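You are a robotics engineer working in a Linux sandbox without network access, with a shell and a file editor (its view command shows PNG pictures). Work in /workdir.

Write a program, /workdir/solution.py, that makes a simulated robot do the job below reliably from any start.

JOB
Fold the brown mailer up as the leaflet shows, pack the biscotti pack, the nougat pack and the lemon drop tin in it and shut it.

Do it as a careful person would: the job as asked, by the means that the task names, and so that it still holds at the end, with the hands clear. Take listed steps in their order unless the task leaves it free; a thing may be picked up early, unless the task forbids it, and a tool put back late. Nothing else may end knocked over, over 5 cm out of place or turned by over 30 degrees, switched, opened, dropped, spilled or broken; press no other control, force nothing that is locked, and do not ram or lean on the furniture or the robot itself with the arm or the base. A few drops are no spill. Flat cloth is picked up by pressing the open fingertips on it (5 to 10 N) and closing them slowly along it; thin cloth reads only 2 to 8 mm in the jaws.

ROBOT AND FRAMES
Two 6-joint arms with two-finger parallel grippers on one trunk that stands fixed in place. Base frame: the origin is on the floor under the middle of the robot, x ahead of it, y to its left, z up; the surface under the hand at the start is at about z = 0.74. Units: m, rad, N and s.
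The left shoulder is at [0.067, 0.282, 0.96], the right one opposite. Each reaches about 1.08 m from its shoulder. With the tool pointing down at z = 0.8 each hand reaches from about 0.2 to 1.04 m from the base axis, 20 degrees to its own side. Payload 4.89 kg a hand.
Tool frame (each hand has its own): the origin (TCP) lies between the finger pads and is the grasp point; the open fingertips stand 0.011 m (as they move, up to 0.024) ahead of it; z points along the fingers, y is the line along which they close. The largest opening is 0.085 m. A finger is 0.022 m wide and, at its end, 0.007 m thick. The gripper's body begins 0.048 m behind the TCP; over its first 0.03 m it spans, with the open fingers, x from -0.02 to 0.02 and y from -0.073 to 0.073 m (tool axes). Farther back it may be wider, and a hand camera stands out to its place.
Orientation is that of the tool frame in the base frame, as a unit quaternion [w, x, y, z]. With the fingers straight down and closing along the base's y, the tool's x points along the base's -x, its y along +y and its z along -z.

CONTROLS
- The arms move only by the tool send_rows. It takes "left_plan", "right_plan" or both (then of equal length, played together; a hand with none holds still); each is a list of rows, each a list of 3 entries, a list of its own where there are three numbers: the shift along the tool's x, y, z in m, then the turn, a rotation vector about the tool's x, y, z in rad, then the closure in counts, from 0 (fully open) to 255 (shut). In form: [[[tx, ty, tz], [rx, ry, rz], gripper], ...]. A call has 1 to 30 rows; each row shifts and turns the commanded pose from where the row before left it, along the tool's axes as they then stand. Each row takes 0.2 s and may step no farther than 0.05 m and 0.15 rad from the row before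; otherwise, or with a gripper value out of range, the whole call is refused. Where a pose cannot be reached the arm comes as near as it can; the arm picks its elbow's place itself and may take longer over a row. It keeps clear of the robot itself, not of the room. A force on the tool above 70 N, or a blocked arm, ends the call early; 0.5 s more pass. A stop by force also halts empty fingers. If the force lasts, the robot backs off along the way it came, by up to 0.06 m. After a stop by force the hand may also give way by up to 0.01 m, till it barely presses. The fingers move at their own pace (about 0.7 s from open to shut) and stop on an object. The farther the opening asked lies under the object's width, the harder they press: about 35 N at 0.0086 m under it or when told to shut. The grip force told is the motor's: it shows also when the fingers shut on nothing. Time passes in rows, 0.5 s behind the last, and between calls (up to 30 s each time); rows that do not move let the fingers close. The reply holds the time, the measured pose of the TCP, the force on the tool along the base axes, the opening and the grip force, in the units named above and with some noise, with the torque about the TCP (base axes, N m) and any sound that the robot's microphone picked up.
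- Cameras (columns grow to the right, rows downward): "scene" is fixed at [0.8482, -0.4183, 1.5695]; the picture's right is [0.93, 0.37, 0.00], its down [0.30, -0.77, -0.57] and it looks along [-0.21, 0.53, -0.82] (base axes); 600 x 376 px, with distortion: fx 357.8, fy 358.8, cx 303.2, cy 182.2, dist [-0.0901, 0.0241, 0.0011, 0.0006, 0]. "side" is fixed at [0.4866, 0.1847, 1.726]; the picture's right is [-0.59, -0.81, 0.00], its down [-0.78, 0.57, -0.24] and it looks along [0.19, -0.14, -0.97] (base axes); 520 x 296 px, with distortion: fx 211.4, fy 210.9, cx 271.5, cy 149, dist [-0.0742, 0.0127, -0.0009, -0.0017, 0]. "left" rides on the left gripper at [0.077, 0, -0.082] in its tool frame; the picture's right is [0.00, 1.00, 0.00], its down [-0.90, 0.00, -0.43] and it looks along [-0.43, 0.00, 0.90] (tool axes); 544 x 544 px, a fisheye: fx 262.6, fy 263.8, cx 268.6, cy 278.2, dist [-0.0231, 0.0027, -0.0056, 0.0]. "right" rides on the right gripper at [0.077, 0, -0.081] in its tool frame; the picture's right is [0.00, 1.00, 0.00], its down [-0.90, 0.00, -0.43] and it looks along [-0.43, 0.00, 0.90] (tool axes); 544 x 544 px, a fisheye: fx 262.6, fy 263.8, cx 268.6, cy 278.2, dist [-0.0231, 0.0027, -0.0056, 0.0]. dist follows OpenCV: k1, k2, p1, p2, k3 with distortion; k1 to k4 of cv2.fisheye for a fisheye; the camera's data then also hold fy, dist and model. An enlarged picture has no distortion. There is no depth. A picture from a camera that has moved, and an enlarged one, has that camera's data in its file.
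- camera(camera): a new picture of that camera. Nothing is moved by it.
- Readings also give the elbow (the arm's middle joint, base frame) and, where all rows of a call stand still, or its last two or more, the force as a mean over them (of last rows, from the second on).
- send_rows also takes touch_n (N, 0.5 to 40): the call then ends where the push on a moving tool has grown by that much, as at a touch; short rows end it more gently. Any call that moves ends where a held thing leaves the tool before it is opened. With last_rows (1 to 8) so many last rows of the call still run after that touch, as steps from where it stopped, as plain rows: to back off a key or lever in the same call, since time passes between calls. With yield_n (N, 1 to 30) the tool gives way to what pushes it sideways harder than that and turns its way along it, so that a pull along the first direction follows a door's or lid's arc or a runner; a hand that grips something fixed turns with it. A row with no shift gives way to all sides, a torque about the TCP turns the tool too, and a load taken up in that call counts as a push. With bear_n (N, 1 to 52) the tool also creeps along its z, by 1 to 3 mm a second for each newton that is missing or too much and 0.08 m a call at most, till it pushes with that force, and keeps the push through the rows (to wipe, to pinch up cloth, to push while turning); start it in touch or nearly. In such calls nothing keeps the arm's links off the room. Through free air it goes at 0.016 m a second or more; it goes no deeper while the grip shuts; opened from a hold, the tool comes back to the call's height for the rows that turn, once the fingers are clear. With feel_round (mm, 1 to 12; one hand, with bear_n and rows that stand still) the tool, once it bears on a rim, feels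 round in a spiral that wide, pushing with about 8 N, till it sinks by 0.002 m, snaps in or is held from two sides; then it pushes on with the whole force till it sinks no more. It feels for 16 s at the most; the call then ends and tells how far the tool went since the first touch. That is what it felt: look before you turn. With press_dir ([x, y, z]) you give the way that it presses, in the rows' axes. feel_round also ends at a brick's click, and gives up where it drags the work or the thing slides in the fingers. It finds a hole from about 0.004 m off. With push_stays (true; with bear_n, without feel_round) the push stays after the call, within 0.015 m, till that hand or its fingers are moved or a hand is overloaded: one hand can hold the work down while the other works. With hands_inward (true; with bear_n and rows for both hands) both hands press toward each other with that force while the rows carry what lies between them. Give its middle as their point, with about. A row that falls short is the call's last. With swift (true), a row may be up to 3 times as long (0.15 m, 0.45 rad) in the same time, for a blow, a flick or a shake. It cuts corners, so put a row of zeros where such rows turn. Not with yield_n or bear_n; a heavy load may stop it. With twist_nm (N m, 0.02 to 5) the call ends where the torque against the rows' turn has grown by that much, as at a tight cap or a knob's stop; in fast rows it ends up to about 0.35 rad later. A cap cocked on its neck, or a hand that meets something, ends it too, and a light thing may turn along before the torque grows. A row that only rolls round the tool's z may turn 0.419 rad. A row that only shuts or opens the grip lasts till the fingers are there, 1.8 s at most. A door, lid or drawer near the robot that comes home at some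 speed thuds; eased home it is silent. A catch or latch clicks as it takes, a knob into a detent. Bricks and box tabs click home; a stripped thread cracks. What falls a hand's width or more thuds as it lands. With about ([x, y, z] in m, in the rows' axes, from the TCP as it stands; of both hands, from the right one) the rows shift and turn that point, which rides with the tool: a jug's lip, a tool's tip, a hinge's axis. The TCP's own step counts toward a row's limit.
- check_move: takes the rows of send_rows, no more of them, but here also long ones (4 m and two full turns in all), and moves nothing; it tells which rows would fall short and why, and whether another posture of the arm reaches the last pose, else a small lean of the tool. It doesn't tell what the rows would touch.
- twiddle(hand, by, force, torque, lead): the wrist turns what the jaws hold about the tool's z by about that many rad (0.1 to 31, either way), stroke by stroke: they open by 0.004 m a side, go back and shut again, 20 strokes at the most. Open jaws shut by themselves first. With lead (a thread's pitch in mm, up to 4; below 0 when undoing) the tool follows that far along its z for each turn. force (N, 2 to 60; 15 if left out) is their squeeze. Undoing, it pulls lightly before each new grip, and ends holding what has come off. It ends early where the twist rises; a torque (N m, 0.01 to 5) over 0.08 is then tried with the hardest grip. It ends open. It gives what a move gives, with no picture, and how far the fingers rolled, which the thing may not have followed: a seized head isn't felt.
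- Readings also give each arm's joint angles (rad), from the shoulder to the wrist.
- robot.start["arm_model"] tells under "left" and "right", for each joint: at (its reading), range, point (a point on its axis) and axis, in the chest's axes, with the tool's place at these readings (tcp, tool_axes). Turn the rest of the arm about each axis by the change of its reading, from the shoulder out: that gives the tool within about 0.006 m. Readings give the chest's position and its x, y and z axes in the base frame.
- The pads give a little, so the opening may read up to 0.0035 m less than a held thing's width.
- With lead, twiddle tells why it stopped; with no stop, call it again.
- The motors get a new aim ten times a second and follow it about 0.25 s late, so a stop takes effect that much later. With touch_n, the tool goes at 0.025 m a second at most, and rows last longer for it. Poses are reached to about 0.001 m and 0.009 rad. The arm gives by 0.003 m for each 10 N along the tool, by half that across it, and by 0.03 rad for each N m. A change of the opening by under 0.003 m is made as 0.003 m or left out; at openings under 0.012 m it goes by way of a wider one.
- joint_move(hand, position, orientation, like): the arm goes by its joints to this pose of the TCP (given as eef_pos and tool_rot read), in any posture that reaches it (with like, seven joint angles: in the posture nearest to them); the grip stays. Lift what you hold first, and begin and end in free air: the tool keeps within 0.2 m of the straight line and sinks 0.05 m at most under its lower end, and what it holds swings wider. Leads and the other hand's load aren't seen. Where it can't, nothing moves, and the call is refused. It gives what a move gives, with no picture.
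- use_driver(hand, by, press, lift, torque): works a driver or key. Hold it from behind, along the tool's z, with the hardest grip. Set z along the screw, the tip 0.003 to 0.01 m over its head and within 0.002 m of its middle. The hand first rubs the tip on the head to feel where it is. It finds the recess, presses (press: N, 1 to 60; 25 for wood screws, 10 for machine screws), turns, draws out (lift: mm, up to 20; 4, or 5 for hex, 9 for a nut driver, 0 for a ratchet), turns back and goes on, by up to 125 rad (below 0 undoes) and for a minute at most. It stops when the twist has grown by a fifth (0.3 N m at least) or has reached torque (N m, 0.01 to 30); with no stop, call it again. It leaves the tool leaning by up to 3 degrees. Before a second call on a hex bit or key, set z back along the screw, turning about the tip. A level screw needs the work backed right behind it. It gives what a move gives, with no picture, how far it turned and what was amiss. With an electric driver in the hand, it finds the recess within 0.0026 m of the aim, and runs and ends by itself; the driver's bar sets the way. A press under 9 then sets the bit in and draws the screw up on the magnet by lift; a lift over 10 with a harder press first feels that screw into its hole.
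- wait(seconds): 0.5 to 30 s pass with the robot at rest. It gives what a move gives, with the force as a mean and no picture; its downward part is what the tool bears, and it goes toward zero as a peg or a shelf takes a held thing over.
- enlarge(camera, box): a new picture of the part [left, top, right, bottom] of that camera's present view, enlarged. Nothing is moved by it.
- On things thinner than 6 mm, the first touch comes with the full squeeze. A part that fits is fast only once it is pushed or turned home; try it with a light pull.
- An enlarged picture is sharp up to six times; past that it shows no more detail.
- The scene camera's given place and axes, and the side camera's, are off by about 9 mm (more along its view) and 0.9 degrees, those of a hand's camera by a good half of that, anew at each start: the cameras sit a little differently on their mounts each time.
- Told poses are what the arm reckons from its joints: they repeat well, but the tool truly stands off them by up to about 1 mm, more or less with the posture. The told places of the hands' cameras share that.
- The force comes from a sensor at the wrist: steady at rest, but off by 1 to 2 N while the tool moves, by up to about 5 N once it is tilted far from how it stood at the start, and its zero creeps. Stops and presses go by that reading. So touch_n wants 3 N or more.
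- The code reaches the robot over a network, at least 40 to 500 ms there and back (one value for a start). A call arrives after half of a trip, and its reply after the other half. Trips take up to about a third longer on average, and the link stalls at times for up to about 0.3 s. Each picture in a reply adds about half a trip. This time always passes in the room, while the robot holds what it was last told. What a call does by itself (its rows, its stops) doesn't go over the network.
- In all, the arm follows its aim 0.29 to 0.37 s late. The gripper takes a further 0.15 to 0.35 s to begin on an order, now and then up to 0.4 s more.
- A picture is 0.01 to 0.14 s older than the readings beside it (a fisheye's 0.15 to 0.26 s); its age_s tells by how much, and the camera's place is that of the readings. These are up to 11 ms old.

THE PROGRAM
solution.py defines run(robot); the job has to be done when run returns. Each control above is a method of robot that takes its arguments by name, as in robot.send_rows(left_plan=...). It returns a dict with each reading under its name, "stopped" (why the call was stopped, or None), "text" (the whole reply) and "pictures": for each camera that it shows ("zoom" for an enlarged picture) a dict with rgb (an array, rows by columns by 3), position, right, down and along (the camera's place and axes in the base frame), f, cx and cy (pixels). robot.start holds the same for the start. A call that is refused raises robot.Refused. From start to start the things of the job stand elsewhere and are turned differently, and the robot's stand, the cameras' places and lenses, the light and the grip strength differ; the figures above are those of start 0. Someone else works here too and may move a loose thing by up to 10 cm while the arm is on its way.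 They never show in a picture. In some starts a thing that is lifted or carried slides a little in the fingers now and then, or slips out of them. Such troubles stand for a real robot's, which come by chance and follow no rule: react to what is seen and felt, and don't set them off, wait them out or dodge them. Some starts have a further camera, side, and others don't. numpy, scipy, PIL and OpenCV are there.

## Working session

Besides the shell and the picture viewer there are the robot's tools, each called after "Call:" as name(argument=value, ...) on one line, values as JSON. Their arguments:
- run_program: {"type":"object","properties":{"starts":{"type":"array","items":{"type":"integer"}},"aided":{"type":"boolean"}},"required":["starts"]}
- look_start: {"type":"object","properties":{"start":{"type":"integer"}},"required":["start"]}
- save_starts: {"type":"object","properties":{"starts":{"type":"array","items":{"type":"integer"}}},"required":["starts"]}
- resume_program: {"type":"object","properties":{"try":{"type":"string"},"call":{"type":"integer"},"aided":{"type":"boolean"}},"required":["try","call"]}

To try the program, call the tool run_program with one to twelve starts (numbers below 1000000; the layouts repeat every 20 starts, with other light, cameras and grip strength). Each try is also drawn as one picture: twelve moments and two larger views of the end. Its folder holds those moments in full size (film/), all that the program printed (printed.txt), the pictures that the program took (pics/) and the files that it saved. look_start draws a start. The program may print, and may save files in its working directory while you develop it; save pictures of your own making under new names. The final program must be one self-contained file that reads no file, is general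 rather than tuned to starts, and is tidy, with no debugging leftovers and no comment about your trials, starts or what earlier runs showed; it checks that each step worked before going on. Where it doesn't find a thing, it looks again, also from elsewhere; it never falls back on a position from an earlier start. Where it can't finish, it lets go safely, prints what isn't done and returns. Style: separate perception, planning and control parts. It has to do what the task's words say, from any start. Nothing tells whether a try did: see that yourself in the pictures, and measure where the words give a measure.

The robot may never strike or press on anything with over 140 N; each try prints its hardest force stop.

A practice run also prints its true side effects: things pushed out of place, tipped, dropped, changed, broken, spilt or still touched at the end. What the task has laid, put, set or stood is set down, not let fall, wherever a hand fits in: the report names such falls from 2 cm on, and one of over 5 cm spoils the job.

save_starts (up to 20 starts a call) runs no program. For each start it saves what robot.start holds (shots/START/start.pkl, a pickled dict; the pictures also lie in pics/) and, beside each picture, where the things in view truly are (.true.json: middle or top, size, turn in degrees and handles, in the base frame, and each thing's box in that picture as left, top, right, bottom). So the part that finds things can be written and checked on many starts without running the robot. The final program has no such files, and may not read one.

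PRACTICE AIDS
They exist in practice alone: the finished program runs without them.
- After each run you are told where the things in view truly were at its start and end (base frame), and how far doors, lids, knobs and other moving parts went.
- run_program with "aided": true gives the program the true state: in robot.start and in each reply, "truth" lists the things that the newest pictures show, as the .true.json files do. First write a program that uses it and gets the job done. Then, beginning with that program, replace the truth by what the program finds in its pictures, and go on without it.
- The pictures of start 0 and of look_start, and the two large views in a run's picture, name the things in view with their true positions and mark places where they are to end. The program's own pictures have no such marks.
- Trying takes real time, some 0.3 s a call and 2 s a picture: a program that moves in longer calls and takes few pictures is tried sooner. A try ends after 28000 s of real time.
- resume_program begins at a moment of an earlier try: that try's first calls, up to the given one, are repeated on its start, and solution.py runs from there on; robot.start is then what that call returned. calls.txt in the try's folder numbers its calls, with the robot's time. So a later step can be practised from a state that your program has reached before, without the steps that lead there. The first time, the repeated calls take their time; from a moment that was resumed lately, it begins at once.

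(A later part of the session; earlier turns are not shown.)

Call:
run_program(starts=[1006,1026,1043,1029,1032,1020,1025,1027,1028,1031,1035,1039])

```text
start 1006: the program ran to its end; ended at 1004 s after 525 calls; force stops 0; side effects: none; picture: runs/076_start1006/film.png
truly, at the start (base frame, m): brown mailer middle [0.558, -0.014, 0.741], turned 10.0 degrees; biscotti pack middle [0.36, 0.312, 0.751], turned 112.0 degrees; brown mailer inside top [0.557, -0.01, 0.743], turned 10.0 degrees; nougat pack middle [0.564, 0.405, 0.749], turned 99.0 degrees; lemon drop tin middle [0.52, -0.301, 0.75], turned 175.0 degrees; brown mailer tuck flap middle [0.514, 0.224, 0.741], turned to -0.0 degrees (shut 90.0, open 0.0); brown mailer right lid wing middle [0.635, 0.168, 0.741], turned to 0.0 degrees (shut 90.0, open 0.0); brown mailer lid middle [0.528, 0.148, 0.741], turned to -0.0 degrees (shut 90.0, open 0.0); brown mailer front wall middle [0.573, -0.095, 0.741], turned to 0.0 degrees (shut 90.0, open 0.0); brown mailer right back ear middle [0.66, 0.088, 0.741], turned to 0.0 degrees (shut 90.0, open 0.0); brown mailer right front ear middle [0.689, -0.073, 0.741], turned to -0.0 degrees (shut 90.0, open 0.0); brown mailer back wall middle [0.543, 0.068, 0.741], turned to -0.0 degrees (shut 90.0, open 0.0); brown mailer left front ear middle [0.456, -0.116, 0.741], turned to -0.0 degrees (shut 90.0, open 0.0); brown mailer left lid wing middle [0.422, 0.129, 0.741], turned to 0.0 degrees (shut 90.0, open 0.0); brown mailer right outer wall middle [0.683, 0.009, 0.741], turned to -0.0 degrees (shut 90.0, open 0.0); brown mailer right wall top middle [0.715, 0.015, 0.741], turned to 0.0 degrees (shut 90.0, open 0.0)
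truly, at the end (base frame, m): brown mailer middle [0.51, 0.0, 0.741], turned -90.0 degrees; biscotti pack middle [0.509, 0.024, 0.754], turned 90.0 degrees; brown mailer inside top [0.514, 0.0, 0.743], turned -90.0 degrees; nougat pack middle [0.507, 0.026, 0.774], turned 90.0 degrees; lemon drop tin middle [0.509, -0.058, 0.753], turned 174.0 degrees; brown mailer right wall top middle [0.511, -0.095, 0.799], turned to 93.1 degrees (shut 90.0, open 0.0); brown mailer left wall top middle [0.51, 0.096, 0.799], turned to 93.3 degrees (shut 90.0, open 0.0); brown mailer right front ear middle [0.48, -0.095, 0.769], turned to 89.5 degrees (shut 90.0, open 0.0); brown mailer right outer wall middle [0.511, -0.098, 0.771], turned to 89.5 degrees (shut 90.0, open 0.0); brown mailer left outer wall middle [0.51, 0.099, 0.771], turned to 89.5 degrees (shut 90.0, open 0.0); brown mailer left front ear middle [0.479, 0.095, 0.769], turned to 89.5 degrees (shut 90.0, open 0.0); brown mailer right lid wing middle [0.511, -0.087, 0.776], turned to 90.0 degrees (shut 90.0, open 0.0); brown mailer left lid wing middle [0.511, 0.088, 0.776], turned to 88.9 degrees (shut 90.0, open 0.0); brown mailer right inner wall middle [0.511, -0.091, 0.771], turned to 86.2 degrees (shut 90.0, open 0.0); brown mailer left inner wall middle [0.51, 0.092, 0.771], turned to 86.0 degrees (shut 90.0, open 0.0); brown mailer right back ear middle [0.541, -0.095, 0.769], turned to 89.5 degrees (shut 90.0, open 0.0)
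truly, parts that move: brown mailer tuck flap turns from 90 (shut) to 0 (open) degrees: -0 at the start, -0.7 to 115.3 on the way, 88.3 at the end; brown mailer right lid wing turns from 90 (shut) to 0 (open) degrees: 0 at the start, 0 to 152.1 on the way, 90 at the end; brown mailer lid turns from 90 (shut) to 0 (open) degrees: -0 at the start, -37.8 to 91.3 on the way, 91.2 at the end; brown mailer front wall turns from 90 (shut) to 0 (open) degrees: 0 at the start, 0 to 140.3 on the way, 89.3 at the end; brown mailer right back ear turns from 90 (shut) to 0 (open) degrees: 0 at the start, -1.2 to 142.4 on the way, 89.5 at the end; brown mailer right front ear turns from 90 (shut) to 0 (open) degrees: -0 at the start, -8.2 to 149.9 on the way, 89.5 at the end; brown mailer back wall turns from 90 (shut) to 0 (open) degrees: -0 at the start, -0 to 91.2 on the way, 91.1 at the end; brown mailer left front ear turns from 90 (shut) to 0 (open) degrees: -0 at the start, -8.2 to 149.5 on the way, 89.5 at the end
The mailer is folded, packed and shut.

start 1026: the program ran to its end; ended at 877 s after 524 calls; force stops 0; side effects: none; picture: runs/076_start1026/film.png
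truly, at the start (base frame, m): brown mailer middle [0.558, -0.014, 0.741], turned 10.0 degrees; biscotti pack middle [0.36, 0.312, 0.751], turned 112.0 degrees; brown mailer inside top [0.557, -0.01, 0.743], turned 10.0 degrees; nougat pack middle [0.564, 0.405, 0.749], turned 99.0 degrees; lemon drop tin middle [0.52, -0.301, 0.75], turned 175.0 degrees; brown mailer front wall middle [0.573, -0.095, 0.741], turned to 0.0 degrees (shut 90.0, open 0.0); brown mailer left front ear middle [0.456, -0.116, 0.741], turned to -0.0 degrees (shut 90.0, open 0.0); brown mailer left outer wall middle [0.433, -0.037, 0.741], turned to -0.0 degrees (shut 90.0, open 0.0); brown mailer tuck flap middle [0.514, 0.224, 0.741], turned to -0.0 degrees (shut 90.0, open 0.0); brown mailer left wall top middle [0.401, -0.043, 0.741], turned to 0.0 degrees (shut 90.0, open 0.0); brown mailer right front ear middle [0.689, -0.073, 0.741], turned to -0.0 degrees (shut 90.0, open 0.0); brown mailer right lid wing middle [0.635, 0.168, 0.741], turned to 0.0 degrees (shut 90.0, open 0.0); brown mailer left inner wall middle [0.37, -0.049, 0.741], turned to 0.0 degrees (shut 90.0, open 0.0); brown mailer right outer wall middle [0.683, 0.009, 0.741], turned to -0.0 degrees (shut 90.0, open 0.0); brown mailer left back ear middle [0.427, 0.045, 0.741], turned to 0.0 degrees (shut 90.0, open 0.0); brown mailer back wall middle [0.543, 0.068, 0.741], turned to -0.0 degrees (shut 90.0, open 0.0)
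truly, at the end (base frame, m): brown mailer middle [0.512, 0.0, 0.741], turned -87.0 degrees; biscotti pack middle [0.509, 0.025, 0.754], turned 93.0 degrees; brown mailer inside top [0.516, 0.0, 0.743], turned -87.0 degrees; nougat pack middle [0.509, 0.025, 0.774], turned 93.0 degrees; lemon drop tin middle [0.514, -0.059, 0.753], turned 176.0 degrees; brown mailer left wall top middle [0.507, 0.095, 0.799], turned to 93.2 degrees (shut 90.0, open 0.0); brown mailer right wall top middle [0.517, -0.095, 0.799], turned to 92.7 degrees (shut 90.0, open 0.0); brown mailer right front ear middle [0.486, -0.097, 0.769], turned to 89.5 degrees (shut 90.0, open 0.0); brown mailer left outer wall middle [0.507, 0.098, 0.771], turned to 89.5 degrees (shut 90.0, open 0.0); brown mailer right outer wall middle [0.517, -0.098, 0.771], turned to 89.5 degrees (shut 90.0, open 0.0); brown mailer left front ear middle [0.477, 0.093, 0.769], turned to 89.5 degrees (shut 90.0, open 0.0); brown mailer left lid wing middle [0.509, 0.087, 0.776], turned to 89.0 degrees (shut 90.0, open 0.0); brown mailer right lid wing middle [0.517, -0.087, 0.776], turned to 89.9 degrees (shut 90.0, open 0.0); brown mailer left inner wall middle [0.508, 0.091, 0.771], turned to 86.1 degrees (shut 90.0, open 0.0); brown mailer right inner wall middle [0.517, -0.091, 0.771], turned to 86.6 degrees (shut 90.0, open 0.0); brown mailer left back ear middle [0.537, 0.096, 0.769], turned to 89.5 degrees (shut 90.0, open 0.0)
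truly, parts that move: brown mailer front wall turns from 90 (shut) to 0 (open) degrees: 0 at the start, 0 to 140.2 on the way, 89.3 at the end; brown mailer left front ear turns from 90 (shut) to 0 (open) degrees: -0 at the start, -8 to 147.3 on the way, 89.5 at the end; brown mailer left outer wall turns from 90 (shut) to 0 (open) degrees: -0 at the start, -6.2 to 90.4 on the way, 89.5 at the end; brown mailer tuck flap turns from 90 (shut) to 0 (open) degrees: -0 at the start, -1.5 to 117.8 on the way, 88.2 at the end; brown mailer left wall top turns from 90 (shut) to 0 (open) degrees: 0 at the start, -1.8 to 98.2 on the way, 93.2 at the end; brown mailer right front ear turns from 90 (shut) to 0 (open) degrees: -0 at the start, -8 to 149.3 on the way, 89.5 at the end; brown mailer right lid wing turns from 90 (shut) to 0 (open) degrees: 0 at the start, 0 to 152.7 on the way, 89.9 at the end; brown mailer left inner wall turns from 90 (shut) to 0 (open) degrees: 0 at the start, -1.3 to 99.7 on the way, 86.1 at the end
The mailer is folded, packed and shut.

start 1043: the program ran to its end; ended at 811 s after 543 calls; force stops 0; side effects: none; picture: runs/076_start1043/film.png
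truly, at the start (base frame, m): brown mailer middle [0.543, 0.061, 0.741], turned -61.0 degrees; biscotti pack middle [0.453, 0.393, 0.751], turned -165.0 degrees; brown mailer inside top [0.546, 0.063, 0.743], turned -61.0 degrees; nougat pack middle [0.59, 0.364, 0.749], turned -154.0 degrees; lemon drop tin middle [0.591, -0.251, 0.75], turned 14.0 degrees; brown mailer right front ear middle [0.528, -0.083, 0.741], turned to -0.0 degrees (shut 90.0, open 0.0); brown mailer right outer wall middle [0.604, -0.051, 0.741], turned to -0.0 degrees (shut 90.0, open 0.0); brown mailer right wall top middle [0.62, -0.079, 0.741], turned to 0.0 degrees (shut 90.0, open 0.0); brown mailer right inner wall middle [0.635, -0.107, 0.741], turned to 0.0 degrees (shut 90.0, open 0.0); brown mailer front wall middle [0.47, 0.021, 0.741], turned to 0.0 degrees (shut 90.0, open 0.0); brown mailer right back ear middle [0.671, -0.004, 0.741], turned to 0.0 degrees (shut 90.0, open 0.0); brown mailer back wall middle [0.616, 0.101, 0.741], turned to -0.0 degrees (shut 90.0, open 0.0); brown mailer left lid wing middle [0.635, 0.235, 0.741], turned to 0.0 degrees (shut 90.0, open 0.0); brown mailer left back ear middle [0.557, 0.204, 0.741], turned to 0.0 degrees (shut 90.0, open 0.0); brown mailer right lid wing middle [0.74, 0.045, 0.741], turned to 0.0 degrees (shut 90.0, open 0.0); brown mailer left front ear middle [0.414, 0.125, 0.741], turned to -0.0 degrees (shut 90.0, open 0.0)
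truly, at the end (base frame, m): brown mailer middle [0.516, 0.078, 0.741], turned -89.0 degrees; biscotti pack middle [0.515, 0.102, 0.754], turned 91.0 degrees; brown mailer inside top [0.52, 0.078, 0.743], turned -89.0 degrees; nougat pack middle [0.513, 0.102, 0.774], turned 91.0 degrees; lemon drop tin middle [0.516, 0.02, 0.753], turned 58.0 degrees; brown mailer left wall top middle [0.514, 0.173, 0.799], turned to 93.4 degrees (shut 90.0, open 0.0); brown mailer right wall top middle [0.518, -0.017, 0.799], turned to 92.8 degrees (shut 90.0, open 0.0); brown mailer right front ear middle [0.487, -0.018, 0.769], turned to 89.5 degrees (shut 90.0, open 0.0); brown mailer left outer wall middle [0.514, 0.176, 0.771], turned to 89.5 degrees (shut 90.0, open 0.0); brown mailer right outer wall middle [0.518, -0.021, 0.771], turned to 89.5 degrees (shut 90.0, open 0.0); brown mailer left front ear middle [0.483, 0.172, 0.769], turned to 89.5 degrees (shut 90.0, open 0.0); brown mailer left lid wing middle [0.515, 0.165, 0.776], turned to 88.9 degrees (shut 90.0, open 0.0); brown mailer right lid wing middle [0.518, -0.009, 0.776], turned to 89.6 degrees (shut 90.0, open 0.0); brown mailer left inner wall middle [0.514, 0.169, 0.771], turned to 85.9 degrees (shut 90.0, open 0.0); brown mailer right inner wall middle [0.518, -0.014, 0.771], turned to 86.4 degrees (shut 90.0, open 0.0); brown mailer left back ear middle [0.544, 0.173, 0.769], turned to 89.5 degrees (shut 90.0, open 0.0)
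truly, parts that move: brown mailer right front ear turns from 90 (shut) to 0 (open) degrees: -0 at the start, -7.4 to 146.7 on the way, 89.5 at the end; brown mailer right outer wall turns from 90 (shut) to 0 (open) degrees: -0 at the start, -0 to 90.4 on the way, 89.5 at the end; brown mailer right wall top turns from 90 (shut) to 0 (open) degrees: 0 at the start, 0 to 95 on the way, 92.8 at the end; brown mailer right inner wall turns from 90 (shut) to 0 (open) degrees: 0 at the start, 0 to 111 on the way, 86.4 at the end; brown mailer front wall turns from 90 (shut) to 0 (open) degrees: 0 at the start, 0 to 140 on the way, 89.3 at the end; brown mailer right back ear turns from 90 (shut) to 0 (open) degrees: 0 at the start, -1.2 to 141.5 on the way, 89.5 at the end; brown mailer back wall turns from 90 (shut) to 0 (open) degrees: -0 at the start, -0 to 91.2 on the way, 91.1 at the end; brown mailer left lid wing turns from 90 (shut) to 0 (open) degrees: 0 at the start, 0 to 150.2 on the way, 88.9 at the end
While trying to bring the blank to the workplace: the nougat pack slipped from the left hand.
The mailer is folded, packed and shut.

start 1029: the program ran to its end; ended at 948 s after 546 calls; force stops 0; side effects: none; picture: runs/076_start1029/film.png
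truly, at the start (base frame, m): brown mailer middle [0.502, -0.081, 0.741], turned -96.0 degrees; biscotti pack middle [0.502, 0.238, 0.751], turned -51.0 degrees; brown mailer inside top [0.506, -0.082, 0.743], turned -96.0 degrees; nougat pack middle [0.657, 0.202, 0.749], turned -138.0 degrees; lemon drop tin middle [0.657, -0.325, 0.75], turned 26.0 degrees; brown mailer right lid wing middle [0.655, -0.206, 0.741], turned to 0.0 degrees (shut 90.0, open 0.0); brown mailer right back ear middle [0.571, -0.208, 0.741], turned to 0.0 degrees (shut 90.0, open 0.0); brown mailer lid middle [0.665, -0.098, 0.741], turned to -0.0 degrees (shut 90.0, open 0.0); brown mailer tuck flap middle [0.743, -0.106, 0.741], turned to -0.0 degrees (shut 90.0, open 0.0); brown mailer back wall middle [0.585, -0.09, 0.741], turned to -0.0 degrees (shut 90.0, open 0.0); brown mailer right wall top middle [0.485, -0.24, 0.741], turned to 0.0 degrees (shut 90.0, open 0.0); brown mailer right outer wall middle [0.489, -0.208, 0.741], turned to -0.0 degrees (shut 90.0, open 0.0); brown mailer right inner wall middle [0.482, -0.272, 0.741], turned to 0.0 degrees (shut 90.0, open 0.0); leaflet middle [0.937, -0.053, 0.873], turned -75.0 degrees; brown mailer left lid wing middle [0.677, 0.009, 0.741], turned to 0.0 degrees (shut 90.0, open 0.0); brown mailer right front ear middle [0.408, -0.191, 0.741], turned to -0.0 degrees (shut 90.0, open 0.0)
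truly, at the end (base frame, m): brown mailer middle [0.517, -0.022, 0.741], turned -87.0 degrees; biscotti pack middle [0.514, 0.0, 0.754], turned -87.0 degrees; brown mailer inside top [0.521, -0.022, 0.743], turned -87.0 degrees; nougat pack middle [0.513, 0.001, 0.774], turned 93.0 degrees; lemon drop tin middle [0.518, -0.081, 0.753], turned 76.0 degrees; brown mailer left wall top middle [0.512, 0.073, 0.799], turned to 93.3 degrees (shut 90.0, open 0.0); brown mailer right wall top middle [0.521, -0.118, 0.799], turned to 92.8 degrees (shut 90.0, open 0.0); brown mailer right front ear middle [0.491, -0.119, 0.769], turned to 89.5 degrees (shut 90.0, open 0.0); brown mailer left outer wall middle [0.512, 0.076, 0.771], turned to 89.5 degrees (shut 90.0, open 0.0); brown mailer right outer wall middle [0.522, -0.121, 0.771], turned to 89.5 degrees (shut 90.0, open 0.0); brown mailer left front ear middle [0.482, 0.071, 0.769], turned to 89.5 degrees (shut 90.0, open 0.0); brown mailer left lid wing middle [0.513, 0.065, 0.776], turned to 89.7 degrees (shut 90.0, open 0.0); brown mailer right lid wing middle [0.522, -0.11, 0.776], turned to 89.1 degrees (shut 90.0, open 0.0); brown mailer left inner wall middle [0.512, 0.069, 0.771], turned to 86.0 degrees (shut 90.0, open 0.0); brown mailer right inner wall middle [0.521, -0.114, 0.771], turned to 86.5 degrees (shut 90.0, open 0.0); brown mailer left back ear middle [0.542, 0.074, 0.769], turned to 89.5 degrees (shut 90.0, open 0.0)
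truly, parts that move: brown mailer right lid wing turns from 90 (shut) to 0 (open) degrees: 0 at the start, 0 to 150.5 on the way, 89.1 at the end; brown mailer right back ear turns from 90 (shut) to 0 (open) degrees: 0 at the start, -1.1 to 143.3 on the way, 89.5 at the end; brown mailer lid turns from 90 (shut) to 0 (open) degrees: -0 at the start, -38.4 to 91.4 on the way, 91.3 at the end; brown mailer tuck flap turns from 90 (shut) to 0 (open) degrees: -0 at the start, -1.3 to 116.2 on the way, 88.2 at the end; brown mailer back wall turns from 90 (shut) to 0 (open) degrees: -0 at the start, -0 to 91.1 on the way, 91.1 at the end; brown mailer right wall top turns from 90 (shut) to 0 (open) degrees: 0 at the start, 0 to 94.7 on the way, 92.8 at the end; brown mailer right outer wall turns from 90 (shut) to 0 (open) degrees: -0 at the start, -0 to 90.4 on the way, 89.5 at the end; brown mailer right inner wall turns from 90 (shut) to 0 (open) degrees: 0 at the start, 0 to 110.1 on the way, 86.5 at the end
While trying to fold the back wall up: the front wall slipped from the right hand.
The mailer is folded, packed and shut.

start 1032: the program ran to its end; ended at 886 s after 532 calls; force stops 0; side effects: none; picture: runs/076_start1032/film.png
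truly, at the start (base frame, m): brown mailer middle [0.589, 0.145, 0.741], turned -87.0 degrees; biscotti pack middle [0.762, 0.471, 0.751], turned -133.0 degrees; brown mailer inside top [0.593, 0.145, 0.743], turned -87.0 degrees; nougat pack middle [0.606, 0.496, 0.749], turned -27.0 degrees; lemon drop tin middle [0.714, -0.056, 0.75], turned 91.0 degrees; brown mailer right outer wall middle [0.596, 0.018, 0.741], turned to -0.0 degrees (shut 90.0, open 0.0); brown mailer right wall top middle [0.597, -0.015, 0.741], turned to 0.0 degrees (shut 90.0, open 0.0); brown mailer right front ear middle [0.514, 0.023, 0.741], turned to -0.0 degrees (shut 90.0, open 0.0); brown mailer right inner wall middle [0.599, -0.046, 0.741], turned to 0.0 degrees (shut 90.0, open 0.0); brown mailer left inner wall middle [0.58, 0.336, 0.741], turned to 0.0 degrees (shut 90.0, open 0.0); brown mailer right back ear middle [0.677, 0.031, 0.741], turned to 0.0 degrees (shut 90.0, open 0.0); brown mailer front wall middle [0.507, 0.141, 0.741], turned to -0.0 degrees (shut 90.0, open 0.0); brown mailer left wall top middle [0.582, 0.305, 0.741], turned to 0.0 degrees (shut 90.0, open 0.0); brown mailer back wall middle [0.673, 0.149, 0.741], turned to -0.0 degrees (shut 90.0, open 0.0); brown mailer right lid wing middle [0.76, 0.045, 0.741], turned to 0.0 degrees (shut 90.0, open 0.0); brown mailer left outer wall middle [0.583, 0.272, 0.741], turned to -0.0 degrees (shut 90.0, open 0.0)
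truly, at the end (base frame, m): brown mailer middle [0.568, -0.003, 0.741], turned -89.0 degrees; biscotti pack middle [0.567, 0.019, 0.754], turned -90.0 degrees; brown mailer inside top [0.572, -0.003, 0.743], turned -89.0 degrees; nougat pack middle [0.566, 0.02, 0.774], turned -90.0 degrees; lemon drop tin middle [0.568, -0.061, 0.753], turned 91.0 degrees; brown mailer left wall top middle [0.567, 0.092, 0.799], turned to 93.3 degrees (shut 90.0, open 0.0); brown mailer right wall top middle [0.569, -0.098, 0.799], turned to 92.4 degrees (shut 90.0, open 0.0); brown mailer left outer wall middle [0.567, 0.095, 0.771], turned to 89.5 degrees (shut 90.0, open 0.0); brown mailer left front ear middle [0.536, 0.092, 0.769], turned to 89.5 degrees (shut 90.0, open 0.0); brown mailer right front ear middle [0.538, -0.099, 0.769], turned to 89.5 degrees (shut 90.0, open 0.0); brown mailer right outer wall middle [0.569, -0.102, 0.771], turned to 89.5 degrees (shut 90.0, open 0.0); brown mailer left lid wing middle [0.568, 0.084, 0.776], turned to 89.1 degrees (shut 90.0, open 0.0); brown mailer right lid wing middle [0.57, -0.09, 0.776], turned to 89.2 degrees (shut 90.0, open 0.0); brown mailer left inner wall middle [0.567, 0.088, 0.771], turned to 85.9 degrees (shut 90.0, open 0.0); brown mailer right inner wall middle [0.569, -0.094, 0.771], turned to 86.9 degrees (shut 90.0, open 0.0); brown mailer left back ear middle [0.597, 0.092, 0.769], turned to 89.5 degrees (shut 90.0, open 0.0)
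truly, parts that move: brown mailer right outer wall turns from 90 (shut) to 0 (open) degrees: -0 at the start, -0 to 90.4 on the way, 89.5 at the end; brown mailer right wall top turns from 90 (shut) to 0 (open) degrees: 0 at the start, 0 to 94.2 on the way, 92.4 at the end; brown mailer right front ear turns from 90 (shut) to 0 (open) degrees: -0 at the start, -6.8 to 145.1 on the way, 89.5 at the end; brown mailer right inner wall turns from 90 (shut) to 0 (open) degrees: 0 at the start, 0 to 110.3 on the way, 86.9 at the end; brown mailer left inner wall turns from 90 (shut) to 0 (open) degrees: 0 at the start, -1 to 107.4 on the way, 85.9 at the end; brown mailer right back ear turns from 90 (shut) to 0 (open) degrees: 0 at the start, -1.1 to 141.5 on the way, 89.5 at the end; brown mailer front wall turns from 90 (shut) to 0 (open) degrees: -0 at the start, -0 to 139.7 on the way, 89.3 at the end; brown mailer left wall top turns from 90 (shut) to 0 (open) degrees: 0 at the start, -1.4 to 98.1 on the way, 93.3 at the end
The mailer is folded, packed and shut.

start 1020: the program ran to its end; ended at 984 s after 613 calls; force stops 0; side effects: none; picture: runs/076_start1020/film.png
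truly, at the start (base frame, m): brown mailer middle [0.639, -0.028, 0.741], turned 56.0 degrees; biscotti pack middle [0.522, 0.213, 0.751], turned 3.0 degrees; brown mailer inside top [0.636, -0.025, 0.743], turned 56.0 degrees; nougat pack middle [0.718, 0.262, 0.749], turned -99.0 degrees; lemon drop tin middle [0.705, -0.239, 0.75], turned 160.0 degrees; brown mailer right lid wing middle [0.563, 0.155, 0.741], turned to 0.0 degrees (shut 90.0, open 0.0); brown mailer left front ear middle [0.64, -0.172, 0.741], turned to -0.0 degrees (shut 90.0, open 0.0); brown mailer right back ear middle [0.638, 0.116, 0.741], turned to 0.0 degrees (shut 90.0, open 0.0); brown mailer left wall top middle [0.549, -0.16, 0.741], turned to 0.0 degrees (shut 90.0, open 0.0); brown mailer left outer wall middle [0.567, -0.133, 0.741], turned to -0.0 degrees (shut 90.0, open 0.0); brown mailer tuck flap middle [0.439, 0.109, 0.741], turned to -0.0 degrees (shut 90.0, open 0.0); brown mailer left inner wall middle [0.531, -0.186, 0.741], turned to 0.0 degrees (shut 90.0, open 0.0); brown mailer lid middle [0.503, 0.065, 0.741], turned to -0.0 degrees (shut 90.0, open 0.0); brown mailer front wall middle [0.707, -0.074, 0.741], turned to 0.0 degrees (shut 90.0, open 0.0); brown mailer right wall top middle [0.729, 0.104, 0.741], turned to 0.0 degrees (shut 90.0, open 0.0); brown mailer back wall middle [0.57, 0.019, 0.741], turned to -0.0 degrees (shut 90.0, open 0.0)
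truly, at the end (base frame, m): brown mailer middle [0.575, 0.001, 0.741], turned -88.0 degrees; biscotti pack middle [0.574, 0.025, 0.754], turned -89.0 degrees; brown mailer inside top [0.579, 0.001, 0.743], turned -88.0 degrees; nougat pack middle [0.574, 0.026, 0.774], turned -88.0 degrees; lemon drop tin middle [0.576, -0.058, 0.753], turned 162.0 degrees; brown mailer left wall top middle [0.573, 0.096, 0.799], turned to 93.4 degrees (shut 90.0, open 0.0); brown mailer right wall top middle [0.578, -0.094, 0.799], turned to 92.8 degrees (shut 90.0, open 0.0); brown mailer left outer wall middle [0.573, 0.1, 0.771], turned to 89.5 degrees (shut 90.0, open 0.0); brown mailer right front ear middle [0.548, -0.095, 0.769], turned to 89.5 degrees (shut 90.0, open 0.0); brown mailer left front ear middle [0.542, 0.095, 0.769], turned to 89.5 degrees (shut 90.0, open 0.0); brown mailer right outer wall middle [0.578, -0.097, 0.771], turned to 89.5 degrees (shut 90.0, open 0.0); brown mailer left lid wing middle [0.574, 0.088, 0.776], turned to 88.9 degrees (shut 90.0, open 0.0); brown mailer left inner wall middle [0.573, 0.092, 0.771], turned to 85.9 degrees (shut 90.0, open 0.0); brown mailer right lid wing middle [0.579, -0.086, 0.776], turned to 90.0 degrees (shut 90.0, open 0.0); brown mailer right inner wall middle [0.578, -0.09, 0.771], turned to 86.5 degrees (shut 90.0, open 0.0); brown mailer left back ear middle [0.603, 0.097, 0.769], turned to 89.5 degrees (shut 90.0, open 0.0)
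truly, parts that move: brown mailer right lid wing turns from 90 (shut) to 0 (open) degrees: 0 at the start, 0 to 152.1 on the way, 90 at the end; brown mailer left front ear turns from 90 (shut) to 0 (open) degrees: -0 at the start, -6.8 to 149.6 on the way, 89.5 at the end; brown mailer right back ear turns from 90 (shut) to 0 (open) degrees: 0 at the start, -1.4 to 144.1 on the way, 89.5 at the end; brown mailer left wall top turns from 90 (shut) to 0 (open) degrees: 0 at the start, -1.7 to 98.2 on the way, 93.4 at the end; brown mailer left outer wall turns from 90 (shut) to 0 (open) degrees: -0 at the start, -6.9 to 90.4 on the way, 89.5 at the end; brown mailer tuck flap turns from 90 (shut) to 0 (open) degrees: -0 at the start, -1.2 to 117.4 on the way, 88.3 at the end; brown mailer left inner wall turns from 90 (shut) to 0 (open) degrees: 0 at the start, -1.3 to 107 on the way, 85.9 at the end; brown mailer lid turns from 90 (shut) to 0 (open) degrees: -0 at the start, -37.5 to 91.3 on the way, 91.3 at the end
While trying to bring the blank to the workplace: the biscotti pack slipped from the left hand.
While trying to pack the nougat pack: the nougat pack slipped from the left hand.
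The mailer is folded, packed and shut.

start 1025: the program ran to its end; ended at 1075 s after 570 calls; force stops 0; side effects: none; picture: runs/076_start1025/film.png
truly, at the start (base frame, m): brown mailer middle [0.581, 0.019, 0.741], turned 59.0 degrees; biscotti pack middle [0.532, 0.403, 0.751], turned 130.0 degrees; brown mailer inside top [0.577, 0.021, 0.743], turned 59.0 degrees; nougat pack middle [0.503, 0.286, 0.749], turned -6.0 degrees; lemon drop tin middle [0.648, -0.183, 0.75], turned 89.0 degrees; brown mailer left front ear middle [0.59, -0.125, 0.741], turned to -0.0 degrees (shut 90.0, open 0.0); brown mailer left wall top middle [0.499, -0.119, 0.741], turned to 0.0 degrees (shut 90.0, open 0.0); brown mailer left outer wall middle [0.515, -0.091, 0.741], turned to -0.0 degrees (shut 90.0, open 0.0); brown mailer left inner wall middle [0.482, -0.146, 0.741], turned to 0.0 degrees (shut 90.0, open 0.0); brown mailer front wall middle [0.652, -0.024, 0.741], turned to 0.0 degrees (shut 90.0, open 0.0); brown mailer left back ear middle [0.45, -0.041, 0.741], turned to 0.0 degrees (shut 90.0, open 0.0); brown mailer back wall middle [0.509, 0.061, 0.741], turned to -0.0 degrees (shut 90.0, open 0.0); brown mailer left lid wing middle [0.384, 0.01, 0.741], turned to 0.0 degrees (shut 90.0, open 0.0); brown mailer right lid wing middle [0.495, 0.196, 0.741], turned to 0.0 degrees (shut 90.0, open 0.0); brown mailer right front ear middle [0.712, 0.078, 0.741], turned to -0.0 degrees (shut 90.0, open 0.0); brown mailer right outer wall middle [0.646, 0.128, 0.741], turned to -0.0 degrees (shut 90.0, open 0.0)
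truly, at the end (base frame, m): brown mailer middle [0.566, 0.003, 0.741], turned -88.0 degrees; biscotti pack middle [0.564, 0.027, 0.754], turned 92.0 degrees; brown mailer inside top [0.57, 0.003, 0.743], turned -88.0 degrees; nougat pack middle [0.564, 0.028, 0.774], turned -88.0 degrees; lemon drop tin middle [0.567, -0.057, 0.753], turned 91.0 degrees; brown mailer left wall top middle [0.562, 0.098, 0.799], turned to 93.5 degrees (shut 90.0, open 0.0); brown mailer right wall top middle [0.57, -0.092, 0.799], turned to 93.1 degrees (shut 90.0, open 0.0); brown mailer left outer wall middle [0.562, 0.101, 0.771], turned to 89.5 degrees (shut 90.0, open 0.0); brown mailer right front ear middle [0.539, -0.093, 0.769], turned to 89.5 degrees (shut 90.0, open 0.0); brown mailer left front ear middle [0.532, 0.097, 0.769], turned to 89.5 degrees (shut 90.0, open 0.0); brown mailer right outer wall middle [0.57, -0.096, 0.771], turned to 89.5 degrees (shut 90.0, open 0.0); brown mailer left lid wing middle [0.564, 0.09, 0.776], turned to 89.7 degrees (shut 90.0, open 0.0); brown mailer right lid wing middle [0.57, -0.084, 0.776], turned to 89.1 degrees (shut 90.0, open 0.0); brown mailer left inner wall middle [0.563, 0.094, 0.771], turned to 85.8 degrees (shut 90.0, open 0.0); brown mailer right inner wall middle [0.57, -0.088, 0.771], turned to 86.2 degrees (shut 90.0, open 0.0); brown mailer left back ear middle [0.592, 0.099, 0.769], turned to 89.5 degrees (shut 90.0, open 0.0)
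truly, parts that move: brown mailer left front ear turns from 90 (shut) to 0 (open) degrees: -0 at the start, -8.6 to 149.7 on the way, 89.5 at the end; brown mailer left wall top turns from 90 (shut) to 0 (open) degrees: 0 at the start, -1.7 to 98.2 on the way, 93.5 at the end; brown mailer left outer wall turns from 90 (shut) to 0 (open) degrees: -0 at the start, -6.4 to 90.4 on the way, 89.5 at the end; brown mailer left inner wall turns from 90 (shut) to 0 (open) degrees: 0 at the start, -1.2 to 108.2 on the way, 85.8 at the end; brown mailer front wall turns from 90 (shut) to 0 (open) degrees: 0 at the start, 0 to 140.5 on the way, 89.3 at the end; brown mailer left back ear turns from 90 (shut) to 0 (open) degrees: 0 at the start, -1 to 149.3 on the way, 89.5 at the end; brown mailer back wall turns from 90 (shut) to 0 (open) degrees: -0 at the start, -0 to 91.2 on the way, 91.1 at the end; brown mailer left lid wing turns from 90 (shut) to 0 (open) degrees: 0 at the start, -0.2 to 151.5 on the way, 89.7 at the end
The mailer is folded, packed and shut.

start 1027: the program ran to its end; ended at 902 s after 545 calls; force stops 0; side effects: none; picture: runs/076_start1027/film.png
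truly, at the start (base frame, m): brown mailer middle [0.612, 0.142, 0.741], turned 70.0 degrees; biscotti pack middle [0.596, 0.422, 0.751], turned -11.0 degrees; brown mailer inside top [0.608, 0.143, 0.743], turned 70.0 degrees; nougat pack middle [0.469, 0.418, 0.749], turned 94.0 degrees; lemon drop tin middle [0.513, -0.133, 0.75], turned 115.0 degrees; brown mailer left inner wall middle [0.547, -0.038, 0.741], turned to 0.0 degrees (shut 90.0, open 0.0); brown mailer left wall top middle [0.558, -0.009, 0.741], turned to 0.0 degrees (shut 90.0, open 0.0); brown mailer left front ear middle [0.649, 0.003, 0.741], turned to -0.0 degrees (shut 90.0, open 0.0); brown mailer left outer wall middle [0.569, 0.022, 0.741], turned to -0.0 degrees (shut 90.0, open 0.0); brown mailer right lid wing middle [0.493, 0.3, 0.741], turned to 0.0 degrees (shut 90.0, open 0.0); brown mailer left back ear middle [0.495, 0.058, 0.741], turned to 0.0 degrees (shut 90.0, open 0.0); brown mailer right back ear middle [0.575, 0.281, 0.741], turned to 0.0 degrees (shut 90.0, open 0.0); brown mailer right inner wall middle [0.676, 0.323, 0.741], turned to 0.0 degrees (shut 90.0, open 0.0); brown mailer right wall top middle [0.666, 0.293, 0.741], turned to 0.0 degrees (shut 90.0, open 0.0); brown mailer front wall middle [0.69, 0.114, 0.741], turned to 0.0 degrees (shut 90.0, open 0.0); brown mailer right outer wall middle [0.655, 0.262, 0.741], turned to -0.0 degrees (shut 90.0, open 0.0)
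truly, at the end (base frame, m): brown mailer middle [0.477, 0.0, 0.741], turned -88.0 degrees; biscotti pack middle [0.474, 0.022, 0.754], turned -87.0 degrees; brown mailer inside top [0.481, 0.0, 0.743], turned -88.0 degrees; nougat pack middle [0.472, 0.024, 0.774], turned 93.0 degrees; lemon drop tin middle [0.477, -0.06, 0.753], turned 121.0 degrees; brown mailer left wall top middle [0.473, 0.095, 0.799], turned to 93.1 degrees (shut 90.0, open 0.0); brown mailer right wall top middle [0.48, -0.095, 0.799], turned to 93.0 degrees (shut 90.0, open 0.0); brown mailer right front ear middle [0.45, -0.096, 0.769], turned to 89.5 degrees (shut 90.0, open 0.0); brown mailer left outer wall middle [0.473, 0.098, 0.771], turned to 89.5 degrees (shut 90.0, open 0.0); brown mailer right outer wall middle [0.481, -0.099, 0.771], turned to 89.5 degrees (shut 90.0, open 0.0); brown mailer left front ear middle [0.443, 0.094, 0.769], turned to 89.5 degrees (shut 90.0, open 0.0); brown mailer left lid wing middle [0.474, 0.087, 0.776], turned to 89.8 degrees (shut 90.0, open 0.0); brown mailer right lid wing middle [0.481, -0.087, 0.776], turned to 88.9 degrees (shut 90.0, open 0.0); brown mailer left inner wall middle [0.473, 0.091, 0.771], turned to 86.2 degrees (shut 90.0, open 0.0); brown mailer right inner wall middle [0.48, -0.091, 0.771], turned to 86.3 degrees (shut 90.0, open 0.0); brown mailer left back ear middle [0.503, 0.096, 0.769], turned to 89.5 degrees (shut 90.0, open 0.0)
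truly, parts that move: brown mailer left inner wall turns from 90 (shut) to 0 (open) degrees: 0 at the start, -1.5 to 108.4 on the way, 86.2 at the end; brown mailer left wall top turns from 90 (shut) to 0 (open) degrees: 0 at the start, -2 to 98.2 on the way, 93.1 at the end; brown mailer left front ear turns from 90 (shut) to 0 (open) degrees: -0 at the start, -7 to 149.7 on the way, 89.5 at the end; brown mailer left outer wall turns from 90 (shut) to 0 (open) degrees: -0 at the start, -7.1 to 90.4 on the way, 89.5 at the end; brown mailer right lid wing turns from 90 (shut) to 0 (open) degrees: 0 at the start, 0 to 150.9 on the way, 88.9 at the end; brown mailer left back ear turns from 90 (shut) to 0 (open) degrees: 0 at the start, -1.2 to 146.5 on the way, 89.5 at the end; brown mailer right back ear turns from 90 (shut) to 0 (open) degrees: 0 at the start, -1.2 to 143.5 on the way, 89.5 at the end; brown mailer right inner wall turns from 90 (shut) to 0 (open) degrees: 0 at the start, 0 to 110.1 on the way, 86.3 at the end
The mailer is folded, packed and shut.

start 1028: the program ran to its end; ended at 186 s after 119 calls; force stops 0; side effects: none; picture: runs/076_start1028/film.png
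truly, at the start (base frame, m): brown mailer middle [0.739, 0.012, 0.741], turned -155.0 degrees; biscotti pack middle [0.627, 0.322, 0.751], turned 53.0 degrees; brown mailer inside top [0.741, 0.009, 0.743], turned -155.0 degrees; nougat pack middle [0.826, 0.317, 0.749], turned 178.0 degrees; lemon drop tin middle [0.714, -0.289, 0.75], turned 39.0 degrees; brown mailer right lid wing middle [0.71, -0.183, 0.741], turned to 0.0 degrees (shut 90.0, open 0.0); brown mailer right back ear middle [0.666, -0.112, 0.741], turned to 0.0 degrees (shut 90.0, open 0.0); brown mailer lid middle [0.808, -0.137, 0.741], turned to -0.0 degrees (shut 90.0, open 0.0); brown mailer tuck flap middle [0.841, -0.208, 0.741], turned to -0.0 degrees (shut 90.0, open 0.0); brown mailer right wall top middle [0.594, -0.055, 0.741], turned to 0.0 degrees (shut 90.0, open 0.0); brown mailer right inner wall middle [0.565, -0.068, 0.741], turned to 0.0 degrees (shut 90.0, open 0.0); brown mailer right outer wall middle [0.624, -0.041, 0.741], turned to -0.0 degrees (shut 90.0, open 0.0); brown mailer back wall middle [0.774, -0.063, 0.741], turned to -0.0 degrees (shut 90.0, open 0.0); brown mailer right front ear middle [0.597, 0.037, 0.741], turned to -0.0 degrees (shut 90.0, open 0.0); brown mailer left lid wing middle [0.907, -0.092, 0.741], turned to 0.0 degrees (shut 90.0, open 0.0); brown mailer front wall middle [0.705, 0.087, 0.741], turned to 0.0 degrees (shut 90.0, open 0.0)
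truly, at the end (base frame, m): brown mailer middle [0.739, 0.012, 0.741], turned -155.0 degrees; biscotti pack middle [0.628, 0.368, 0.751], turned -180.0 degrees; brown mailer inside top [0.741, 0.009, 0.743], turned -155.0 degrees; nougat pack middle [0.826, 0.317, 0.749], turned 178.0 degrees; lemon drop tin middle [0.73, -0.308, 0.75], turned -8.0 degrees; brown mailer right lid wing middle [0.71, -0.183, 0.741], turned to 0.0 degrees (shut 90.0, open 0.0); brown mailer right back ear middle [0.666, -0.112, 0.741], turned to 0.0 degrees (shut 90.0, open 0.0); brown mailer tuck flap middle [0.841, -0.208, 0.741], turned to -0.0 degrees (shut 90.0, open 0.0); brown mailer lid middle [0.808, -0.137, 0.741], turned to -0.0 degrees (shut 90.0, open 0.0); brown mailer left front ear middle [0.813, 0.136, 0.741], turned to -0.0 degrees (shut 90.0, open 0.0); brown mailer front wall middle [0.705, 0.087, 0.741], turned to 0.0 degrees (shut 90.0, open 0.0); brown mailer back wall middle [0.774, -0.063, 0.741], turned to -0.0 degrees (shut 90.0, open 0.0); brown mailer right outer wall middle [0.624, -0.041, 0.741], turned to -0.0 degrees (shut 90.0, open 0.0); brown mailer right wall top middle [0.594, -0.055, 0.741], turned to 0.0 degrees (shut 90.0, open 0.0); brown mailer right inner wall middle [0.565, -0.068, 0.741], turned to 0.0 degrees (shut 90.0, open 0.0); brown mailer right front ear middle [0.597, 0.037, 0.741], turned to -0.0 degrees (shut 90.0, open 0.0)
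truly, parts that move: brown mailer right lid wing turns from 90 (shut) to 0 (open) degrees: 0 at the start, 0 to 0 on the way, 0 at the end; brown mailer right back ear turns from 90 (shut) to 0 (open) degrees: 0 at the start, 0 to 0 on the way, 0 at the end; brown mailer lid turns from 90 (shut) to 0 (open) degrees: -0 at the start, -0 to -0 on the way, -0 at the end; brown mailer tuck flap turns from 90 (shut) to 0 (open) degrees: -0 at the start, -0 to -0 on the way, -0 at the end; brown mailer right wall top turns from 90 (shut) to 0 (open) degrees: 0 at the start, 0 to 0 on the way, 0 at the end; brown mailer right inner wall turns from 90 (shut) to 0 (open) degrees: 0 at the start, 0 to 0 on the way, 0 at the end; brown mailer right outer wall turns from 90 (shut) to 0 (open) degrees: -0 at the start, -0 to -0 on the way, -0 at the end; brown mailer back wall turns from 90 (shut) to 0 (open) degrees: -0 at the start, -0 to -0 on the way, -0 at the end
While trying to bring the blank to the workplace: a pose is out of reach.
While trying to bring the blank to the workplace: a pose is out of reach.
While trying to bring the blank to the workplace: a pose is out of reach.
While trying to bring the blank to the workplace: a pose is out of reach.
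While trying to bring the blank to the workplace: a pose is out of reach.
While trying to bring the blank to the workplace: a pose is out of reach.
While trying to bring the blank to the workplace: a pose is out of reach.
While trying to bring the blank to the workplace: a pose is out of reach.
Not done: bring the blank to the workplace; fold the front wall up; fold the back wall up; fold the right ears in; fold the left ears in; roll and lock the right wall; roll and lock the left wall; lean the lid back; pack the biscotti pack; pack the nougat pack; pack the lemon drop tin; fold the left wing in; fold the right wing in; fold the tuck flap; shut the lid.

start 1031: the program ran to its end; ended at 898 s after 592 calls; force stops 0; side effects: none; picture: runs/076_start1031/film.png
truly, at the start (base frame, m): brown mailer middle [0.688, -0.001, 0.741], turned -109.0 degrees; biscotti pack middle [0.594, 0.445, 0.751], turned 137.0 degrees; brown mailer inside top [0.692, -0.002, 0.743], turned -109.0 degrees; nougat pack middle [0.833, 0.305, 0.749], turned 92.0 degrees; lemon drop tin middle [0.745, -0.272, 0.75], turned -124.0 degrees; brown mailer right front ear middle [0.572, -0.087, 0.741], turned to -0.0 degrees (shut 90.0, open 0.0); brown mailer right inner wall middle [0.626, -0.182, 0.741], turned to 0.0 degrees (shut 90.0, open 0.0); brown mailer right wall top middle [0.636, -0.152, 0.741], turned to 0.0 degrees (shut 90.0, open 0.0); brown mailer right outer wall middle [0.647, -0.122, 0.741], turned to -0.0 degrees (shut 90.0, open 0.0); brown mailer right back ear middle [0.727, -0.139, 0.741], turned to 0.0 degrees (shut 90.0, open 0.0); brown mailer front wall middle [0.609, 0.026, 0.741], turned to 0.0 degrees (shut 90.0, open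 0.0); brown mailer left front ear middle [0.648, 0.138, 0.741], turned to -0.0 degrees (shut 90.0, open 0.0); brown mailer back wall middle [0.767, -0.027, 0.741], turned to -0.0 degrees (shut 90.0, open 0.0); brown mailer right lid wing middle [0.809, -0.156, 0.741], turned to 0.0 degrees (shut 90.0, open 0.0); brown mailer left inner wall middle [0.749, 0.181, 0.741], turned to 0.0 degrees (shut 90.0, open 0.0); brown mailer left wall top middle [0.739, 0.151, 0.741], turned to 0.0 degrees (shut 90.0, open 0.0)
truly, at the end (base frame, m): brown mailer middle [0.566, 0.0, 0.741], turned -90.0 degrees; biscotti pack middle [0.565, 0.023, 0.754], turned 91.0 degrees; brown mailer inside top [0.57, 0.0, 0.743], turned -90.0 degrees; nougat pack middle [0.564, 0.025, 0.774], turned 90.0 degrees; lemon drop tin middle [0.566, -0.059, 0.753], turned -123.0 degrees; brown mailer right wall top middle [0.567, -0.096, 0.799], turned to 92.6 degrees (shut 90.0, open 0.0); brown mailer left wall top middle [0.566, 0.095, 0.799], turned to 93.4 degrees (shut 90.0, open 0.0); brown mailer right outer wall middle [0.567, -0.099, 0.771], turned to 89.5 degrees (shut 90.0, open 0.0); brown mailer left outer wall middle [0.566, 0.098, 0.771], turned to 89.5 degrees (shut 90.0, open 0.0); brown mailer left front ear middle [0.535, 0.094, 0.769], turned to 89.5 degrees (shut 90.0, open 0.0); brown mailer right lid wing middle [0.568, -0.087, 0.776], turned to 90.0 degrees (shut 90.0, open 0.0); brown mailer left lid wing middle [0.566, 0.087, 0.776], turned to 89.3 degrees (shut 90.0, open 0.0); brown mailer right inner wall middle [0.567, -0.092, 0.771], turned to 86.7 degrees (shut 90.0, open 0.0); brown mailer left inner wall middle [0.566, 0.091, 0.771], turned to 85.9 degrees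 (shut 90.0, open 0.0); brown mailer right back ear middle [0.597, -0.095, 0.769], turned to 89.5 degrees (shut 90.0, open 0.0); brown mailer left back ear middle [0.595, 0.095, 0.769], turned to 89.5 degrees (shut 90.0, open 0.0)
truly, parts that move: brown mailer right front ear turns from 90 (shut) to 0 (open) degrees: -0 at the start, -6.6 to 150.2 on the way, 89.5 at the end; brown mailer right inner wall turns from 90 (shut) to 0 (open) degrees: 0 at the start, 0 to 109.9 on the way, 86.7 at the end; brown mailer right wall top turns from 90 (shut) to 0 (open) degrees: 0 at the start, 0 to 94.5 on the way, 92.6 at the end; brown mailer right outer wall turns from 90 (shut) to 0 (open) degrees: -0 at the start, -0 to 90.4 on the way, 89.5 at the end; brown mailer right back ear turns from 90 (shut) to 0 (open) degrees: 0 at the start, -1 to 143.6 on the way, 89.5 at the end; brown mailer front wall turns from 90 (shut) to 0 (open) degrees: 0 at the start, 0 to 139.3 on the way, 89.3 at the end; brown mailer left front ear turns from 90 (shut) to 0 (open) degrees: -0 at the start, -6.6 to 149 on the way, 89.5 at the end; brown mailer back wall turns from 90 (shut) to 0 (open) degrees: -0 at the start, -0 to 91.2 on the way, 91.1 at the end
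While trying to pack the biscotti pack: the biscotti pack slipped from the left hand.
While trying to pack the lemon drop tin: the lemon drop tin slipped from the right hand.
The mailer is folded, packed and shut.

start 1035: the program ran to its end; ended at 1173 s after 608 calls; force stops 0; side effects: none; picture: runs/076_start1035/film.png
truly, at the start (base frame, m): brown mailer middle [0.473, -0.095, 0.741], turned -105.0 degrees; biscotti pack middle [0.702, 0.121, 0.751], turned -148.0 degrees; brown mailer inside top [0.477, -0.096, 0.743], turned -105.0 degrees; nougat pack middle [0.598, 0.169, 0.749], turned -84.0 degrees; lemon drop tin middle [0.701, -0.291, 0.75], turned 170.0 degrees; brown mailer right lid wing middle [0.604, -0.243, 0.741], turned to 0.0 degrees (shut 90.0, open 0.0); brown mailer tuck flap middle [0.707, -0.158, 0.741], turned to -0.0 degrees (shut 90.0, open 0.0); brown mailer lid middle [0.632, -0.138, 0.741], turned to -0.0 degrees (shut 90.0, open 0.0); brown mailer right back ear middle [0.521, -0.231, 0.741], turned to 0.0 degrees (shut 90.0, open 0.0); brown mailer left inner wall middle [0.523, 0.09, 0.741], turned to 0.0 degrees (shut 90.0, open 0.0); brown mailer left wall top middle [0.515, 0.059, 0.741], turned to 0.0 degrees (shut 90.0, open 0.0); brown mailer back wall middle [0.553, -0.117, 0.741], turned to -0.0 degrees (shut 90.0, open 0.0); brown mailer left back ear middle [0.583, -0.002, 0.741], turned to 0.0 degrees (shut 90.0, open 0.0); brown mailer left outer wall middle [0.506, 0.028, 0.741], turned to -0.0 degrees (shut 90.0, open 0.0); brown mailer right outer wall middle [0.44, -0.218, 0.741], turned to -0.0 degrees (shut 90.0, open 0.0); brown mailer right wall top middle [0.431, -0.249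, 0.741], turned to 0.0 degrees (shut 90.0, open 0.0)
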